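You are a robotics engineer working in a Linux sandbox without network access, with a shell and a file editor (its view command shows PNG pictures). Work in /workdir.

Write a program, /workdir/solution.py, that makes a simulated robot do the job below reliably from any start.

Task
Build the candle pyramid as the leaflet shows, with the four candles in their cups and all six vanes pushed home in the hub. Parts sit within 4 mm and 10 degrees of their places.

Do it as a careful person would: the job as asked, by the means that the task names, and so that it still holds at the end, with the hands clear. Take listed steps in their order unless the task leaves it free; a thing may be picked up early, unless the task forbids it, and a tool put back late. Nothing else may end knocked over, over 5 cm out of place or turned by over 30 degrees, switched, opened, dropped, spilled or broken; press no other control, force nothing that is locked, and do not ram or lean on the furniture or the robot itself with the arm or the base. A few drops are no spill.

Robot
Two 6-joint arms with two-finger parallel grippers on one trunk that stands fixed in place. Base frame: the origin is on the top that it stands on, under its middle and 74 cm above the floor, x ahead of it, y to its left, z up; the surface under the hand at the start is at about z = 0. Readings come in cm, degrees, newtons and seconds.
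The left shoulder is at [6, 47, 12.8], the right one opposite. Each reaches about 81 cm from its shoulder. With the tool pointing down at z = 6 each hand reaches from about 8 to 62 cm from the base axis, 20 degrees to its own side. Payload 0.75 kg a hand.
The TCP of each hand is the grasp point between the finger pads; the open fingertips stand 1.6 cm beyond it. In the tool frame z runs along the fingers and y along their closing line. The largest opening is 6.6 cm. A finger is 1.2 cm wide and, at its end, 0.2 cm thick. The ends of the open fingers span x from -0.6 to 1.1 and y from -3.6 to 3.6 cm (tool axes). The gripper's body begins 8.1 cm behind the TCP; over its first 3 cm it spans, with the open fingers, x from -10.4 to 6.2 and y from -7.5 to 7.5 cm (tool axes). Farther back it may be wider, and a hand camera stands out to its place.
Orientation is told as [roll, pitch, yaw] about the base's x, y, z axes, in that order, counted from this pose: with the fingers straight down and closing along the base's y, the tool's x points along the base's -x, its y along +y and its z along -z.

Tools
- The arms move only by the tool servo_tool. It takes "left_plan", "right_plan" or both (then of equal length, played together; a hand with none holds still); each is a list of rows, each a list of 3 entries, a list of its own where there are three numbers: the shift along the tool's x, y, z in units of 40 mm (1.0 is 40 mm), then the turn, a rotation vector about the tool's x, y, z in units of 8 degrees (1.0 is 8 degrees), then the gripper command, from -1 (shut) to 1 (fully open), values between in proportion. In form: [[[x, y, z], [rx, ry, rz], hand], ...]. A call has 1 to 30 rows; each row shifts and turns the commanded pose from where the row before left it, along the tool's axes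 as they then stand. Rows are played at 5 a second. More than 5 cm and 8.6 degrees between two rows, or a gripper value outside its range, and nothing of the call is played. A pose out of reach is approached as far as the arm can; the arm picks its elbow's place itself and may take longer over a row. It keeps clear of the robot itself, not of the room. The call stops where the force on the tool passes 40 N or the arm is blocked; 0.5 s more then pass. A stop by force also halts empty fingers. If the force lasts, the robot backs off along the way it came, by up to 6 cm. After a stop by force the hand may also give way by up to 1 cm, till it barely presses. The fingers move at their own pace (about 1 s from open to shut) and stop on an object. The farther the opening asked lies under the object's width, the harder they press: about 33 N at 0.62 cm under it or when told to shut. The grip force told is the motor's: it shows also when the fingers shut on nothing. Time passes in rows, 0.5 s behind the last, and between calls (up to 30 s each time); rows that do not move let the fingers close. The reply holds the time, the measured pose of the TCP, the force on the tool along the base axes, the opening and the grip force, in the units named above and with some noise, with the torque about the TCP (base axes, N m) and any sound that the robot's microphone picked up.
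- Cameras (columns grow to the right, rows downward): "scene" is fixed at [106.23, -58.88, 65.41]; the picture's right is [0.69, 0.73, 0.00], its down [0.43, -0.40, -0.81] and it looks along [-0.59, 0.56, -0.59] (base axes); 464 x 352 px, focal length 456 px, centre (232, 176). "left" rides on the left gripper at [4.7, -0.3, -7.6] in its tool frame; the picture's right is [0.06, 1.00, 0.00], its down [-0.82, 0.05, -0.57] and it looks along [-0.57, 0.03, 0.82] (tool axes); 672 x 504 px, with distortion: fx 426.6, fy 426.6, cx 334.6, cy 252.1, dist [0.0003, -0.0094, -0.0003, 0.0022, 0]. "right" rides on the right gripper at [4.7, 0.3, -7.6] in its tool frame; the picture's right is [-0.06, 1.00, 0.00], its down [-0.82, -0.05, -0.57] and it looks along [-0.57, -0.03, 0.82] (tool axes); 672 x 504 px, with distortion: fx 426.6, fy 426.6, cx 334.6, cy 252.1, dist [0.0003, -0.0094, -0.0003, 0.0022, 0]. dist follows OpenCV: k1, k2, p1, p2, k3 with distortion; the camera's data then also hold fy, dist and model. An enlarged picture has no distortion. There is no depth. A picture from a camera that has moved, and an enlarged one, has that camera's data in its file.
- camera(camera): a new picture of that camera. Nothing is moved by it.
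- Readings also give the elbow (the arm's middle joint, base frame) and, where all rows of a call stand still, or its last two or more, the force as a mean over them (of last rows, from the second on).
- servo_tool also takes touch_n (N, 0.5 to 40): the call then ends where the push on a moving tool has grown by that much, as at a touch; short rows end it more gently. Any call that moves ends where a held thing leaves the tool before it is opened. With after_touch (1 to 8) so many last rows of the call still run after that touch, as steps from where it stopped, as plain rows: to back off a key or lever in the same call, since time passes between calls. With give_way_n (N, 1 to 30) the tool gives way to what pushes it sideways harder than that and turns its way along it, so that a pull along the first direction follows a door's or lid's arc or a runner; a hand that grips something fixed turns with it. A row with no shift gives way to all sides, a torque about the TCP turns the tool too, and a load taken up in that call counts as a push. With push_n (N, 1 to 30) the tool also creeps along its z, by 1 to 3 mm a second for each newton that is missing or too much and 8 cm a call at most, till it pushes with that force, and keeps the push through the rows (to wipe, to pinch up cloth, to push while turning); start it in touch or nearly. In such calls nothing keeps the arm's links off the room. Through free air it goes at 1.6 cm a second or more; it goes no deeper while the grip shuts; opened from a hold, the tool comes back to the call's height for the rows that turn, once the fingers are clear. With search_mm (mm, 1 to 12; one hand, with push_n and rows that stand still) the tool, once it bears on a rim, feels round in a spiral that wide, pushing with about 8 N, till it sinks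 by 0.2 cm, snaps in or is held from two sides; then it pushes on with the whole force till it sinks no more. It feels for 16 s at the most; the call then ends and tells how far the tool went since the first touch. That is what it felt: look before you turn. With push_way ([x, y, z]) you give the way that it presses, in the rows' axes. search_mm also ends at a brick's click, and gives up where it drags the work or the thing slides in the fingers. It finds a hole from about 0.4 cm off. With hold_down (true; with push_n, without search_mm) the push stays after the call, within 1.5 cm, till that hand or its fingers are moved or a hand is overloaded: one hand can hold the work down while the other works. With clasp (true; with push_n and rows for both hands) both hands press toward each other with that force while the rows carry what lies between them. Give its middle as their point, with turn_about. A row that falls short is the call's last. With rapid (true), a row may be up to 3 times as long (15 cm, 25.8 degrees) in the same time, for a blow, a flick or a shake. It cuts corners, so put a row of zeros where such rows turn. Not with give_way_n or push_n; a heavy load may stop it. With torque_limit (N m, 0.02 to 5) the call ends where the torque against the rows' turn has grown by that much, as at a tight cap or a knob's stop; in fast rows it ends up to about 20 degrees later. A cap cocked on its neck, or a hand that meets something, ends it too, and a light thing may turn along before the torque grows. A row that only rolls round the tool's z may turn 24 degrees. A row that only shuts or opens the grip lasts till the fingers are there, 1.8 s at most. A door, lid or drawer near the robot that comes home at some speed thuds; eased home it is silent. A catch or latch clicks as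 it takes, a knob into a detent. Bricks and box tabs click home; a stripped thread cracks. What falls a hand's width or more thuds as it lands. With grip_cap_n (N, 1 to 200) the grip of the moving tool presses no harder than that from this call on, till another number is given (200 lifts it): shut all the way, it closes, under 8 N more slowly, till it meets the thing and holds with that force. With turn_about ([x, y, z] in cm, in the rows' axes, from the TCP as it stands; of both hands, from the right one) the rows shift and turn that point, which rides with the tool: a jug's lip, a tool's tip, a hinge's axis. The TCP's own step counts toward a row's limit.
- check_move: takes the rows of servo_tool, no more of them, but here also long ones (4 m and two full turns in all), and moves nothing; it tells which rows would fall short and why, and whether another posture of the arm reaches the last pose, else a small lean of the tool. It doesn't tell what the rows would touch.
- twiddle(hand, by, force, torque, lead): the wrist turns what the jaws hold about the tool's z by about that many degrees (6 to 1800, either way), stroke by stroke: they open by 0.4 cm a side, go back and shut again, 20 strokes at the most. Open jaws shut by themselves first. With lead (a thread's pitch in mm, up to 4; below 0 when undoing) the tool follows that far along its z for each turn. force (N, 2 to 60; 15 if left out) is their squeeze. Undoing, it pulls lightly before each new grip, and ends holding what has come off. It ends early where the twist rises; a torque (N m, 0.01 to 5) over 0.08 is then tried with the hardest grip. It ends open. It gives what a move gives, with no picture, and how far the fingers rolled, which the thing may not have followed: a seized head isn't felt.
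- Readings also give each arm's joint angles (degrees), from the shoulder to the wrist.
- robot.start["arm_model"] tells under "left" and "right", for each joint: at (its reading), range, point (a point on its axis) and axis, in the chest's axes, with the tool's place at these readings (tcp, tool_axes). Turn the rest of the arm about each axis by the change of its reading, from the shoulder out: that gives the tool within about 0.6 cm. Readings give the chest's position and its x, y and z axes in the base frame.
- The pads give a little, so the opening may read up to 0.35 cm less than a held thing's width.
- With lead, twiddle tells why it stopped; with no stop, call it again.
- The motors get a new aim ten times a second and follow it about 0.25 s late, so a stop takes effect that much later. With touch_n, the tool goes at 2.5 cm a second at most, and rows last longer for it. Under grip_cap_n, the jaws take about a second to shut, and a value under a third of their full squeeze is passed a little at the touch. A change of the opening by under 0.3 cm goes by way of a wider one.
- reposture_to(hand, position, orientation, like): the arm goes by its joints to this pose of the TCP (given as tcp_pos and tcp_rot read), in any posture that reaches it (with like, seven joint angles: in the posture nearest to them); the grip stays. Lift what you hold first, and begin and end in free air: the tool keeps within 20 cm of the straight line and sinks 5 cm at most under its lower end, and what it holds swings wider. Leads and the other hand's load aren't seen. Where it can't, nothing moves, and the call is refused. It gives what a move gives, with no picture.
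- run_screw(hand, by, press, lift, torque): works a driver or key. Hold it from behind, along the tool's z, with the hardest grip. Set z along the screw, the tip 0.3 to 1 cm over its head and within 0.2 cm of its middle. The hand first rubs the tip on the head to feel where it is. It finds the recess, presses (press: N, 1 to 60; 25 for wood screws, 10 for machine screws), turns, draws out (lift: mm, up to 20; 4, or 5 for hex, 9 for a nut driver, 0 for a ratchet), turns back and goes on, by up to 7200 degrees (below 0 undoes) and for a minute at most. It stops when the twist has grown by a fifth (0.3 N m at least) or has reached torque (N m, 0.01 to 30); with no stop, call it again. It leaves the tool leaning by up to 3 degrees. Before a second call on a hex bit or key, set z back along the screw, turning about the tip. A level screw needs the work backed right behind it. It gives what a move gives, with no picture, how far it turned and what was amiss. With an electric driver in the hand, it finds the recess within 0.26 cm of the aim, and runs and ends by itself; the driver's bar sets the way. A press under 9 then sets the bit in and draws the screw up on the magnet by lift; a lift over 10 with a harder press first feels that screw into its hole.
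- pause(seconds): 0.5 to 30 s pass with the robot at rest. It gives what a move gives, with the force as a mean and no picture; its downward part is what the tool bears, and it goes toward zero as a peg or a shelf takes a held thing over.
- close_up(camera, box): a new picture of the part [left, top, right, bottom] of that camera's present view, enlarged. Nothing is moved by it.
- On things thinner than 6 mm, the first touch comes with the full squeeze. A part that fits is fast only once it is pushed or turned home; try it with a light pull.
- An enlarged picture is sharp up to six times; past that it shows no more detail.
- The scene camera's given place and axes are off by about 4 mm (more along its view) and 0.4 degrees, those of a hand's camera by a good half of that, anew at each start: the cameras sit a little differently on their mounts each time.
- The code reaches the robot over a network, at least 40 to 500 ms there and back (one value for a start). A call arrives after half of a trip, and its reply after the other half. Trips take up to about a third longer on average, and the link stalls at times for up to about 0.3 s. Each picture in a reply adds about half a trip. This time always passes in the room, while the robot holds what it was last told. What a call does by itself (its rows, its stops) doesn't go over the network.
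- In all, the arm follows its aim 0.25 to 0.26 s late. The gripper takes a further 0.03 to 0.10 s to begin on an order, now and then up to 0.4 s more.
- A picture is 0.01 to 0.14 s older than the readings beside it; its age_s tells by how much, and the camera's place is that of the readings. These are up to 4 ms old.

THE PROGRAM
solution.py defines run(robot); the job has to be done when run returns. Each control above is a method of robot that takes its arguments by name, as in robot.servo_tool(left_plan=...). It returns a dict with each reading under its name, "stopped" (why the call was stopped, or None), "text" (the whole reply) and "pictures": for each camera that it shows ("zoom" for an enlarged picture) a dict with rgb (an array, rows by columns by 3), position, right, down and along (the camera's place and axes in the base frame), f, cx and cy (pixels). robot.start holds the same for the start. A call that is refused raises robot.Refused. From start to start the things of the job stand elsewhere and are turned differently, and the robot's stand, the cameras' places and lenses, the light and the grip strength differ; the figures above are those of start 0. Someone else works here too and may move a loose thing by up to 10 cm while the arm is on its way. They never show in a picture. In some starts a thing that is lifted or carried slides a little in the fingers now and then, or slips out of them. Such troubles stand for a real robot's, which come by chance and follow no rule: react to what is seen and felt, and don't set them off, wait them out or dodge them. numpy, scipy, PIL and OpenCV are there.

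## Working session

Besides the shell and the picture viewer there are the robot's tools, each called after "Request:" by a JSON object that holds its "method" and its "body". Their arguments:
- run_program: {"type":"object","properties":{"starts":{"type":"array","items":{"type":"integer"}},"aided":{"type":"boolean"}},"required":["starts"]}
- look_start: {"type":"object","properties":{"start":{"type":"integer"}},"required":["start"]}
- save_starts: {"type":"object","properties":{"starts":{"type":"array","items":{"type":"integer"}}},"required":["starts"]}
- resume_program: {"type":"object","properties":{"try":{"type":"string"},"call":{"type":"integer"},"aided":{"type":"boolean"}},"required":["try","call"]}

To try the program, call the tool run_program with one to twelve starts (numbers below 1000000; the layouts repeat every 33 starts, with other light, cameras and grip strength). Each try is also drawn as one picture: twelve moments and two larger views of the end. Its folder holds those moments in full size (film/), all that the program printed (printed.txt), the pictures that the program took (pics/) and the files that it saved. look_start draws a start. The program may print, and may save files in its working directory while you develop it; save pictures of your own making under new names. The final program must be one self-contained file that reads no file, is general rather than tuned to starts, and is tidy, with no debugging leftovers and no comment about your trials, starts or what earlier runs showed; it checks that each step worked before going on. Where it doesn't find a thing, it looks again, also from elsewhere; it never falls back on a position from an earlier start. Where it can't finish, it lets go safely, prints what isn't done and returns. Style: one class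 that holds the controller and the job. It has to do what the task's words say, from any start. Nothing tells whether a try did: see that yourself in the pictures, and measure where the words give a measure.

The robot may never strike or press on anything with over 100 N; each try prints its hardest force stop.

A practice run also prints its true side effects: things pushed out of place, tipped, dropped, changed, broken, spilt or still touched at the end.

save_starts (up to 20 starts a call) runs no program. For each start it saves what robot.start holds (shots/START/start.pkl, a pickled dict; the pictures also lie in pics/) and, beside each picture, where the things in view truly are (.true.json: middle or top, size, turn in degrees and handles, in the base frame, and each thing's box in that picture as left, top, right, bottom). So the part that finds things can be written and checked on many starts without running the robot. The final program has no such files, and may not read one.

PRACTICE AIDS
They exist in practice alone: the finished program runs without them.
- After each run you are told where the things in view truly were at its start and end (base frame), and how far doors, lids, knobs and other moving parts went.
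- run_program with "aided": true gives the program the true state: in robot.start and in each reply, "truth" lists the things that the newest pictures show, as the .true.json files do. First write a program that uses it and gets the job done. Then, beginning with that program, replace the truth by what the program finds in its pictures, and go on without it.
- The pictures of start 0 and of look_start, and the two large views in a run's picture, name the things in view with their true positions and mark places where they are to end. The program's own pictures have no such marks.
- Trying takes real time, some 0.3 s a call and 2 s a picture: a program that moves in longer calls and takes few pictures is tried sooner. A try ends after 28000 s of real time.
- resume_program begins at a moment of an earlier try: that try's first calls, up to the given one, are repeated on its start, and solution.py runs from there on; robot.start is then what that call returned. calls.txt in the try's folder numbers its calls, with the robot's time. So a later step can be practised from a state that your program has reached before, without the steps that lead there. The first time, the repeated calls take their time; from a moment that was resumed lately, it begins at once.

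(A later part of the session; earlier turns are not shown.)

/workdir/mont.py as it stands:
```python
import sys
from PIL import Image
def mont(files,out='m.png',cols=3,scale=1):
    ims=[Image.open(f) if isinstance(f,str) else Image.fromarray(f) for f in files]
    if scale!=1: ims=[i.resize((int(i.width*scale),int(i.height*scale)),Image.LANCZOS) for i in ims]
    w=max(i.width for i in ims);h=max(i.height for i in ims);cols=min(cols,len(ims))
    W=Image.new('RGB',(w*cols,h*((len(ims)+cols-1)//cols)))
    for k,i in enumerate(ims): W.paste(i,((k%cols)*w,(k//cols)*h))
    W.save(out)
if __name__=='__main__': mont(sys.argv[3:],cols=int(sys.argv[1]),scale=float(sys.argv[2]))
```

```bash
cd /workdir; wc -l src/*.py exp/run3.py; cat exp/run3.py
```

```text
   247 src/a_geom.py
    88 src/a_kin.py
   292 src/a_parts.py
   190 src/b_view.py
   214 src/c_fit.py
   164 src/d_state.py
   256 src/e_look.py
   188 src/f_plan.py
   151 src/g_move.py
   127 src/h_find.py
   240 src/i_hand.py
   216 src/j_job.py
     8 src/z_run.py
   103 exp/run3.py
  2484 total
DENSE = finger_skin(0, 3.5, .12)
def dense(gap):
    f = DENSE + (0, gap / 2, 0); return f, f * (1, -1, 1)
def strip_options(b, arm, body, xs, pitches, rolls, room=.12, extra=.25, floor=.0):
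    """for each setting the lowest hand pose; returns records"""
    T = b.place(body); c = b.middle(body); u = T[:3, 0] * np.sign(T[:3, 0] @ (arm.shoulder - c)); out = []
    own = boxes([(body.model, T)]); ground = boxes([(TABLE_MODEL, b.place(b.board)), (b.board.model, b.place(b.board))])
    bounds = b.obstacles([body, *b.arms])
    for x, pitch, roll in product(xs, pitches, rolls):
        m = c + x * u; az0 = heading(-u); sgn = np.sign(wrap(heading(m - arm.shoulder) - az0))
        for skew in range(0, 50, 2):
            R = aim(az0 + sgn * skew, pitch, roll * sgn)
            H = pose(R, m) @ shift(-.5, 0, -1.5)
            q = b.postures(arm, np.array([H, H @ shift(z=-3), shift(z=3) @ H]))
            if np.isfinite(q).all() and q[:, 2].min() > 19 and q[0, 1] < 68: break
        else: continue
        best = None
        for h in np.arange(1.6, -1.6, -.08):
            H = shift(z=h) @ pose(R, m) @ shift(-.85, 0, -1.72)
            ys = np.arange(0, 3.4, .04); need = []
            for side in (1, -1):
                pts = DENSE * (1, side, 1)
                ok = [min(distances(own, carry(H @ shift(0, side * y, -back), pts)).min() for back in (0, .6)) > room for y in ys]
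                bad = np.nonzero(~np.array(ok))[0]; need.append(ys[min(bad[-1] + 1, len(ys) - 1)] if len(bad) else None)
            if None in need: continue
            outer = 0 if R[0, 1] > 0 else 1; need[outer] += extra
            gap = sum(need); H = H @ shift(y=(need[0] - need[1]) / 2)
            if gap > 6.6 or distances(ground, carry(H, np.concatenate(dense(gap)))).min() < floor: break
            if distances(bounds, carry(H, PALM_POINTS)).min() < .3: break
            low = [carry(H, f)[:, 2].min() for f in dense(gap)]
            best = Record(H=H, gap=gap, x=x, pitch=pitch, roll=roll, skew=skew, low_out=low[outer], low_in=low[1 - outer], mis=np.degrees(np.arcsin(abs(R[:, 1] @ u))))
        if best: out.append(best)
    return out
def ytruth(b, tag):
    r = b.robot.camera(camera='scene'); B = inverse(b.place(b.board))
    for t in r.get('truth', []):
        if 'yoke' in t['name']: LOG('YOKE', tag, carry(B, np.array(t['centre'], float)), 'yaw', t['yaw'], 'tilt', t['tilt'], 'gaps', b.left.gap, b.right.gap)
def snap(b, p, tag):
    v = PyramidBuilder.picture(b, b.scene, p + np.array(list(product((-9, 9), (-9, 9), (-1, 5))))); cv2.imwrite(f'snap_{tag}.png', v.rgb[..., ::-1])
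def do_grip(b, arm, y, x, pitch, roll, extra, floor, force=200):
    def opt(): return strip_options(b, arm, y, (x,), (pitch,), (roll,), extra=extra, floor=floor)[0]
    o = opt(); arm.opening = arm.release = o.gap
    b.reach(arm, [o.H @ shift(z=-k) for k in (3, 0)])
    for m in (y,): b.loosen(m, b.slack(m) / 3)
    LOG([b.look(c, [y]) for c in (arm.camera, b.scene)]); o = opt(); LOG('opt', o.skew, o.mis, o.gap, o.low_in, o.low_out)
    arm.opening = o.gap; p = b.middle(y)
    b.home_in(arm, o.H @ shift(z=-1.5), -.7 * o.H[:3, 2], [(.4, 0, 1.7)], np.eye(3), .15, tries=3)
    b.home_in(arm, o.H, -.7 * o.H[:3, 2], [(.4, 0, 1.7)], np.eye(3), .15, tries=3)
    snap(b, p, 'a'); ytruth(b, 'open')
    b.set_fingers(arm, 0, force); snap(b, p, 'b'); ytruth(b, 'shut')
    b.slide(arm, shift(z=3) @ b.place(arm.hand)); snap(b, p, 'c'); ytruth(b, 'lifted')
def do_drag(b, arm, y, x, side, way, press, steps):
    def hand():
        T = b.place(y); c = b.middle(y); u = T[:3, 0] * np.sign(T[:3, 0] @ (arm.shoulder - c)); up = T[:3, 2] * np.sign(T[2, 2]); w = T[:3, 1] * np.sign(T[0, 1])
        m = c + x * u + .6 * up + side * w
        for pitch in range(65, 38, -2):
            H = pose(aim(heading(m - arm.shoulder), pitch), m) @ shift(-.85, 0, -1.72)
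            q = b.postures(arm, np.array([H, shift(z=3) @ H, shift(x=1.2) @ H]))
            if np.isfinite(q).all() and q[:, 2].min() > 21 and q[:, 1].max() < 66: return H, pitch
    H, pitch = hand(); arm.opening = 0
    b.reach(arm, [shift(z=3) @ H, H]); b.loosen(y, b.slack(y) / 3)
    LOG(pitch, [b.look(c, [y]) for c in (arm.camera, b.scene)]); H, pitch = hand(); p = b.middle(y)
    b.home_in(arm, shift(z=.6) @ H, EZ / 2, [(.4, 0, 1.7)], np.eye(3), .15, tries=3)
    b.slide(arm, shift(z=-press) @ H, .3, learning=0); snap(b, p, 'a'); ytruth(b, 'pressed')
    for k in range(1, steps + 1):
        b.slide(arm, shift(*np.array(way) * k / steps) @ shift(z=-press) @ H, .3, learning=0); ytruth(b, f'drag{k}')
        LOG('  tip', carry(b.place(arm.hand), (.85, 0, 1.72)) - carry(H, (.85, 0, 1.72)))
    snap(b, p, 'b')
    b.slide(arm, shift(z=2.5) @ b.place(arm.hand)); snap(b, p, 'c'); ytruth(b, 'left')
def run(robot):
    b = start(robot); n = int(os.getcwd().split('start')[-1])
    try:
        b.start_up(); y = b.of_kind(YOKE)[0]; arm = min(b.arms, key=lambda a: norm(b.middle(y) - a.shoulder))
        LOG('est', carry(y.local, y.model.middle), y.local[2, :3]); ytruth(b, 'start')
        for f, *args in VARIANT[n]:
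            f(b, arm, y, *args)
            if f is do_drag: b.census()
    except Exception:
        LOG('CRASH', ' // '.join(l.strip() for l in traceback.format_exc().split('\n') if '~~' not in l and '^^' not in l)[-900:])
    b.flush()
def do_pinch(b, arm, y, pitch, deep, force):
    def hand(pitch):
        T = b.place(y); c = b.middle(y); u = T[:3, 0] * np.sign(T[:3, 0] @ (arm.shoulder - c)); up = T[:3, 2] * np.sign(T[2, 2])
        m = c + 7.3 * u + .6 * up - deep * EZ; az = heading(np.cross(u, EZ) * np.sign(np.cross(u, EZ)[0]))
        for pitch in range(pitch, 38, -2):
            H = pose(aim(az, pitch), m) @ shift(-.85, 0, -1.72)
            q = b.postures(arm, np.array([H, shift(z=3) @ H]))
            if np.isfinite(q).all() and q[:, 2].min() > 21 and q[:, 1].max() < 66: return H, pitch
    H, pitch = hand(pitch); arm.opening = arm.release = 1.9
    b.reach(arm, [shift(z=3) @ H, H]); b.loosen(y, b.slack(y) / 3)
    LOG(pitch, [b.look(c, [y]) for c in (arm.camera, b.scene)]); H, pitch = hand(pitch); p = b.middle(y)
    b.home_in(arm, shift(z=deep + .35) @ H, EZ / 2, [(.85, 0, 1.7)], np.diag([1, 1, .3]), .13, tries=4)
    b.slide(arm, H, .3, learning=0); LOG('  tip', carry(b.place(arm.hand), (.85, 0, 1.72)) - carry(H, (.85, 0, 1.72)), 'pitch', pitch)
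    snap(b, p, 'a'); ytruth(b, 'open')
    b.set_fingers(arm, 0, force); LOG('  tip', carry(b.place(arm.hand), (.85, 0, 1.72)) - carry(H, (.85, 0, 1.72))); ytruth(b, 'shut')
    if arm.gap < .5:
        b.open_hand(arm); b.census(); return False
    b.slide(arm, shift(z=3) @ b.place(arm.hand)); snap(b, p, 'b'); ytruth(b, 'lifted')
    b.slide(arm, shift(-6, 4, 4) @ b.place(arm.hand)); snap(b, p, 'c'); ytruth(b, 'carried'); return True
def pinches(b, arm, y, *a):
    for _ in range(3):
        if do_pinch(b, arm, y, *a): return
VARIANT = {24: [(pinches, 52, .6, 200)], 57: [(pinches, 48, .8, 12)], 5: [(pinches, 56, .6, 200)], 30: [(pinches, 52, .6, 12)]}
```

Request:
{"method": "run_program", "body": {"starts": [24,57,5,30], "aided": true}}

```text
start 24: the program ran to its end; ended at 58 s after 35 calls; force stops 0; side effects: pyr yoke is still touched; picture: runs/030_start24/film.png
truly, at the start (base frame, cm): pyramid foot middle [57.2, 4.1, 2.9], turned -3.0 degrees; tree turntable middle [59.1, -11.9, 3.8], turned 89.0 degrees; turned post middle [53.4, -27.4, 2.2], turned 162.0 degrees; turned post middle [58.4, -27.4, 2.2], turned 162.0 degrees; pyramid yoke middle [70.8, 12.8, 0.6], turned 89.0 degrees; brass shaft middle [47.5, -22.8, 2.6], turned 179.0 degrees; small beeswax candle middle [40.3, -31.7, 4.3], turned 89.0 degrees; small beeswax candle middle [40.4, -26.9, 4.3], turned 89.0 degrees; small beeswax candle middle [40.4, -22.1, 4.3], turned 89.0 degrees; small beeswax candle middle [40.5, -17.3, 4.3], turned 89.0 degrees; vane hub middle [66.1, -22.0, 4.4], turned -115.0 degrees; pyramid vane middle [45.2, 17.8, 2.1], turned 89.0 degrees; pyramid vane middle [45.2, 24.0, 2.1], turned 89.0 degrees; pyramid vane middle [45.3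, 30.2, 2.1], turned 89.0 degrees; pyramid vane middle [45.4, 36.4, 2.1], turned 89.0 degrees; pyramid vane middle [59.2, 23.8, 2.1], turned 89.0 degrees
truly, at the end (base frame, cm): pyramid foot middle [57.2, 4.1, 2.9], turned -3.0 degrees; tree turntable middle [59.1, -11.9, 3.8], turned 89.0 degrees; turned post middle [53.4, -27.4, 2.2], turned 162.0 degrees; turned post middle [58.4, -27.4, 2.2], turned 162.0 degrees; pyramid yoke middle [65.3, 16.7, 6.7], turned 90.0 degrees; brass shaft middle [47.5, -22.8, 2.6], turned 179.0 degrees; small beeswax candle middle [40.3, -31.7, 4.3], turned 89.0 degrees; small beeswax candle middle [40.4, -26.9, 4.3], turned 89.0 degrees; small beeswax candle middle [40.4, -22.1, 4.3], turned 89.0 degrees; small beeswax candle middle [40.5, -17.3, 4.3], turned 89.0 degrees; vane hub middle [66.1, -22.0, 4.4], turned -115.0 degrees; pyramid vane middle [45.2, 17.8, 2.1], turned 89.0 degrees; pyramid vane middle [45.2, 24.0, 2.1], turned 89.0 degrees; pyramid vane middle [45.3, 30.2, 2.1], turned 89.0 degrees; pyramid vane middle [45.4, 36.4, 2.1], turned 89.0 degrees; pyramid vane middle [59.2, 23.8, 2.1], turned 89.0 degrees

start 57: the program ran to its end; ended at 58 s after 38 calls; force stops 0; side effects: pyr yoke is still touched; picture: runs/030_start57/film.png
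truly, at the start (base frame, cm): pyramid foot middle [57.2, 4.1, 2.9], turned -3.0 degrees; tree turntable middle [59.1, -11.9, 3.8], turned 89.0 degrees; turned post middle [53.4, -27.3, 2.2], turned 162.0 degrees; turned post middle [58.4, -27.4, 2.2], turned 162.0 degrees; pyramid yoke middle [70.8, 12.8, 0.6], turned 89.0 degrees; brass shaft middle [47.5, -22.8, 2.6], turned 179.0 degrees; small beeswax candle middle [40.3, -31.7, 4.3], turned 89.0 degrees; small beeswax candle middle [40.4, -26.9, 4.3], turned 89.0 degrees; small beeswax candle middle [40.4, -22.1, 4.3], turned 89.0 degrees; small beeswax candle middle [40.5, -17.3, 4.3], turned 89.0 degrees; vane hub middle [66.1, -22.0, 4.4], turned -115.0 degrees; pyramid vane middle [45.2, 17.8, 2.1], turned 89.0 degrees; pyramid vane middle [45.2, 24.0, 2.1], turned 89.0 degrees; pyramid vane middle [45.3, 30.2, 2.1], turned 89.0 degrees; pyramid vane middle [45.4, 36.4, 2.1], turned 89.0 degrees; pyramid vane middle [59.2, 23.8, 2.1], turned 89.0 degrees
truly, at the end (base frame, cm): pyramid foot middle [57.2, 4.1, 2.9], turned -3.0 degrees; tree turntable middle [59.1, -11.9, 3.8], turned 89.0 degrees; turned post middle [53.4, -27.3, 2.2], turned 162.0 degrees; turned post middle [58.4, -27.4, 2.2], turned 162.0 degrees; pyramid yoke middle [64.7, 17.0, 7.3], turned 89.0 degrees; brass shaft middle [47.5, -22.8, 2.6], turned 179.0 degrees; small beeswax candle middle [40.3, -31.7, 4.3], turned 89.0 degrees; small beeswax candle middle [40.4, -26.9, 4.3], turned 89.0 degrees; small beeswax candle middle [40.4, -22.1, 4.3], turned 89.0 degrees; small beeswax candle middle [40.5, -17.3, 4.3], turned 89.0 degrees; vane hub middle [66.1, -22.0, 4.4], turned -115.0 degrees; pyramid vane middle [45.2, 17.8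, 2.1], turned 89.0 degrees; pyramid vane middle [45.2, 24.0, 2.1], turned 89.0 degrees; pyramid vane middle [45.3, 30.2, 2.1], turned 89.0 degrees; pyramid vane middle [45.4, 36.4, 2.1], turned 89.0 degrees; pyramid vane middle [59.2, 23.8, 2.1], turned 89.0 degrees

start 5: the program ran to its end; ended at 67 s after 39 calls; force stops 0; side effects: pyr yoke is still touched; picture: runs/030_start5/film.png
truly, at the start (base frame, cm): pyramid foot middle [49.0, 5.0, 2.9], turned 90.0 degrees; tree turntable middle [66.9, -13.7, 3.8], turned -178.0 degrees; turned post middle [54.0, -26.5, 2.2], turned 31.0 degrees; turned post middle [59.0, -26.5, 2.2], turned 31.0 degrees; pyramid yoke middle [69.6, 21.7, 1.5], turned 85.0 degrees; brass shaft middle [48.0, -22.0, 2.6], turned 180.0 degrees; small beeswax candle middle [41.0, -31.0, 4.3], turned 90.0 degrees; small beeswax candle middle [41.0, -26.2, 4.3], turned 90.0 degrees; small beeswax candle middle [41.0, -21.4, 4.3], turned 90.0 degrees; small beeswax candle middle [41.0, -16.6, 4.3], turned 90.0 degrees; vane hub middle [41.5, -9.5, 4.4], turned 90.0 degrees; pyramid vane middle [45.2, 18.5, 2.1], turned 90.0 degrees; pyramid vane middle [45.2, 24.7, 2.1], turned 90.0 degrees; pyramid vane middle [45.2, 30.9, 2.1], turned 90.0 degrees; pyramid vane middle [45.2, 37.1, 2.1], turned 90.0 degrees; pyramid vane middle [59.2, 24.7, 2.1], turned 90.0 degrees
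truly, at the end (base frame, cm): pyramid foot middle [49.0, 5.0, 2.9], turned 90.0 degrees; tree turntable middle [66.9, -13.7, 3.8], turned -178.0 degrees; turned post middle [54.0, -26.5, 2.2], turned 25.0 degrees; turned post middle [59.0, -26.5, 2.2], turned 25.0 degrees; pyramid yoke middle [63.6, 25.7, 7.8], turned 86.0 degrees; brass shaft middle [48.0, -22.0, 2.6], turned 180.0 degrees; small beeswax candle middle [41.0, -31.0, 4.3], turned 90.0 degrees; small beeswax candle middle [41.0, -26.2, 4.3], turned 90.0 degrees; small beeswax candle middle [41.0, -21.4, 4.3], turned 90.0 degrees; small beeswax candle middle [41.0, -16.6, 4.3], turned 90.0 degrees; vane hub middle [41.5, -9.5, 4.4], turned 90.0 degrees; pyramid vane middle [45.2, 18.5, 2.1], turned 90.0 degrees; pyramid vane middle [45.2, 24.7, 2.1], turned 90.0 degrees; pyramid vane middle [45.2, 30.9, 2.1], turned 90.0 degrees; pyramid vane middle [45.2, 37.1, 2.1], turned 90.0 degrees; pyramid vane middle [59.2, 24.7, 2.1], turned 90.0 degrees

start 30: the program ran to its end; ended at 142 s after 109 calls; force stops 0; side effects: none; picture: runs/030_start30/film.png
truly, at the start (base frame, cm): pyramid foot middle [48.4, 5.1, 2.9], turned 90.0 degrees; tree turntable middle [62.4, -10.8, 3.8], turned -164.0 degrees; turned post middle [53.3, -26.4, 2.2], turned 39.0 degrees; turned post middle [58.3, -26.4, 2.2], turned 39.0 degrees; pyramid yoke middle [69.1, 7.6, 1.5], turned 95.0 degrees; brass shaft middle [47.4, -21.9, 2.6], turned 180.0 degrees; small beeswax candle middle [40.3, -30.9, 4.3], turned 90.0 degrees; small beeswax candle middle [40.3, -26.1, 4.3], turned 90.0 degrees; small beeswax candle middle [40.3, -21.3, 4.3], turned 90.0 degrees; small beeswax candle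 middle [40.3, -16.5, 4.3], turned 90.0 degrees; vane hub middle [31.8, -30.4, 3.0], turned -101.0 degrees; pyramid vane middle [44.7, 18.6, 2.1], turned 90.0 degrees; pyramid vane middle [44.7, 24.8, 2.1], turned 90.0 degrees; pyramid vane middle [44.7, 31.0, 2.1], turned 90.0 degrees; pyramid vane middle [44.8, 37.2, 2.1], turned 90.0 degrees; pyramid vane middle [58.7, 24.8, 2.1], turned 90.0 degrees
truly, at the end (base frame, cm): pyramid foot middle [48.4, 5.1, 2.9], turned 90.0 degrees; tree turntable middle [62.4, -10.8, 3.8], turned -164.0 degrees; turned post middle [53.3, -26.4, 2.2], turned 34.0 degrees; turned post middle [58.3, -26.4, 2.2], turned 34.0 degrees; pyramid yoke middle [69.2, 7.8, 1.2], turned 90.0 degrees; brass shaft middle [47.4, -21.9, 2.6], turned 180.0 degrees; small beeswax candle middle [40.3, -30.9, 4.3], turned 90.0 degrees; small beeswax candle middle [40.3, -26.1, 4.3], turned 90.0 degrees; small beeswax candle middle [40.3, -21.3, 4.3], turned 90.0 degrees; small beeswax candle middle [40.3, -16.5, 4.3], turned 90.0 degrees; vane hub middle [31.8, -30.4, 3.0], turned -101.0 degrees; pyramid vane middle [44.7, 18.6, 2.1], turned 90.0 degrees; pyramid vane middle [44.7, 24.8, 2.1], turned 90.0 degrees; pyramid vane middle [44.7, 31.0, 2.1], turned 90.0 degrees; pyramid vane middle [44.8, 37.2, 2.1], turned 90.0 degrees; pyramid vane middle [58.7, 24.8, 2.1], turned 90.0 degrees
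```

```bash
cd /workdir; for f in runs/030*/log.txt; do echo $f; grep -h "est \|YOKE\|CRASH\|tip\|LOST" $f | cut -c1-200; done; python3 mont.py 4 0.6 runs/030_start{24,57,5,30}/snap_a.png runs/030_start{24,57,5}/snap_c.png
```

```text
runs/030_start24/log.txt
[19 40s] est [19.08  9.14  0.4 ] [-0.01 -0.05  1.  ]
[20 40s] YOKE start [18.31  9.23  0.61] yaw 89.0 tilt 0 gaps 6.61 6.6
[25 51s]   tip [-0.04 -0.01  0.06] pitch 52
[27 51s] YOKE open [18.19  9.22  0.61] yaw 89.0 tilt 0 gaps 1.92 6.6
[28 53s]   tip [-0.04  0.01 -0.01]
[29 53s] YOKE shut [17.99  9.11  0.61] yaw 89.0 tilt 0 gaps 0.91 6.6
[32 54s] YOKE lifted [17.89  9.21  2.71] yaw 89.0 tilt 1 gaps 0.91 6.6
[35 58s] YOKE carried [12.63 13.03  6.71] yaw 90.0 tilt 16 gaps 0.91 6.6
runs/030_start30/log.txt
[22 40s] est [17.32  2.75  1.81] [0.05 0.46 0.89]
[23 40s] YOKE start [17.36  2.81  1.51] yaw 95.0 tilt 29 gaps 6.59 6.59
[31 56s]   tip [-0.1  -0.15 -0.06] pitch 48
[33 56s] YOKE open [17.34  2.82  1.51] yaw 95.0 tilt 29 gaps 1.91 6.59
[34 58s]   tip [-0.06  0.03 -0.24]
[35 58s] YOKE shut [17.84  2.82  1.21] yaw 93.0 tilt 39 gaps 0.01 6.59
[59 93s]   tip [-0.18  0.06 -0.18] pitch 48
[61 93s] YOKE open [17.33  2.99  1.21] yaw 90.0 tilt 38 gaps 1.91 6.59
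[62 95s]   tip [-0.1   0.09 -0.68]
[63 95s] YOKE shut [17.33  2.99  1.21] yaw 90.0 tilt 38 gaps 0.0 6.59
[88 126s]   tip [-0.04  0.02  0.16] pitch 48
[90 126s] YOKE open [17.42  2.96  1.21] yaw 90.0 tilt 37 gaps 1.89 6.59
[91 128s]   tip [-0.06  0.06 -0.54]
[92 128s] YOKE shut [17.42  2.96  1.21] yaw 90.0 tilt 37 gaps 0.0 6.59
runs/030_start5/log.txt
[21 46s] est [17.63 16.76  1.3 ] [-0.05  0.45  0.89]
[22 46s] YOKE start [17.58 16.72  1.5 ] yaw 85.0 tilt 29 gaps 6.63 6.59
[29 59s]   tip [ 0.01 -0.    0.05] pitch 56
[31 59s] YOKE open [17.59 16.73  1.5 ] yaw 85.0 tilt 29 gaps 1.93 6.59
[32 61s]   tip [-0.11 -0.01 -0.26]
[33 61s] YOKE shut [17.79 16.83  1.4 ] yaw 87.0 tilt 26 gaps 0.9 6.59
[36 63s] YOKE lifted [17.79 16.73  4.1 ] yaw 87.0 tilt 26 gaps 0.9 6.59
[39 66s] YOKE carried [11.59 20.74  7.8 ] yaw 86.0 tilt 26 gaps 0.9 6.59
runs/030_start57/log.txt
[22 41s] est [18.66  8.83  0.65] [-0. -0.  1.]
[23 41s] YOKE start [17.86  8.39  0.61] yaw 89.0 tilt 0 gaps 6.61 6.59
[28 50s]   tip [0.13 0.02 0.23] pitch 48
[30 50s] YOKE open [17.89  8.4   0.61] yaw 89.0 tilt 0 gaps 1.82 6.59
[31 53s]   tip [0.12 0.02 0.25]
[32 53s] YOKE shut [17.79  8.4   0.61] yaw 89.0 tilt 0 gaps 0.93 6.59
[35 54s] YOKE lifted [17.69  8.49  3.41] yaw 89.0 tilt 0 gaps 0.93 6.59
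[38 57s] YOKE carried [11.72 12.5   7.31] yaw 89.0 tilt 0 gaps 0.93 6.59
```

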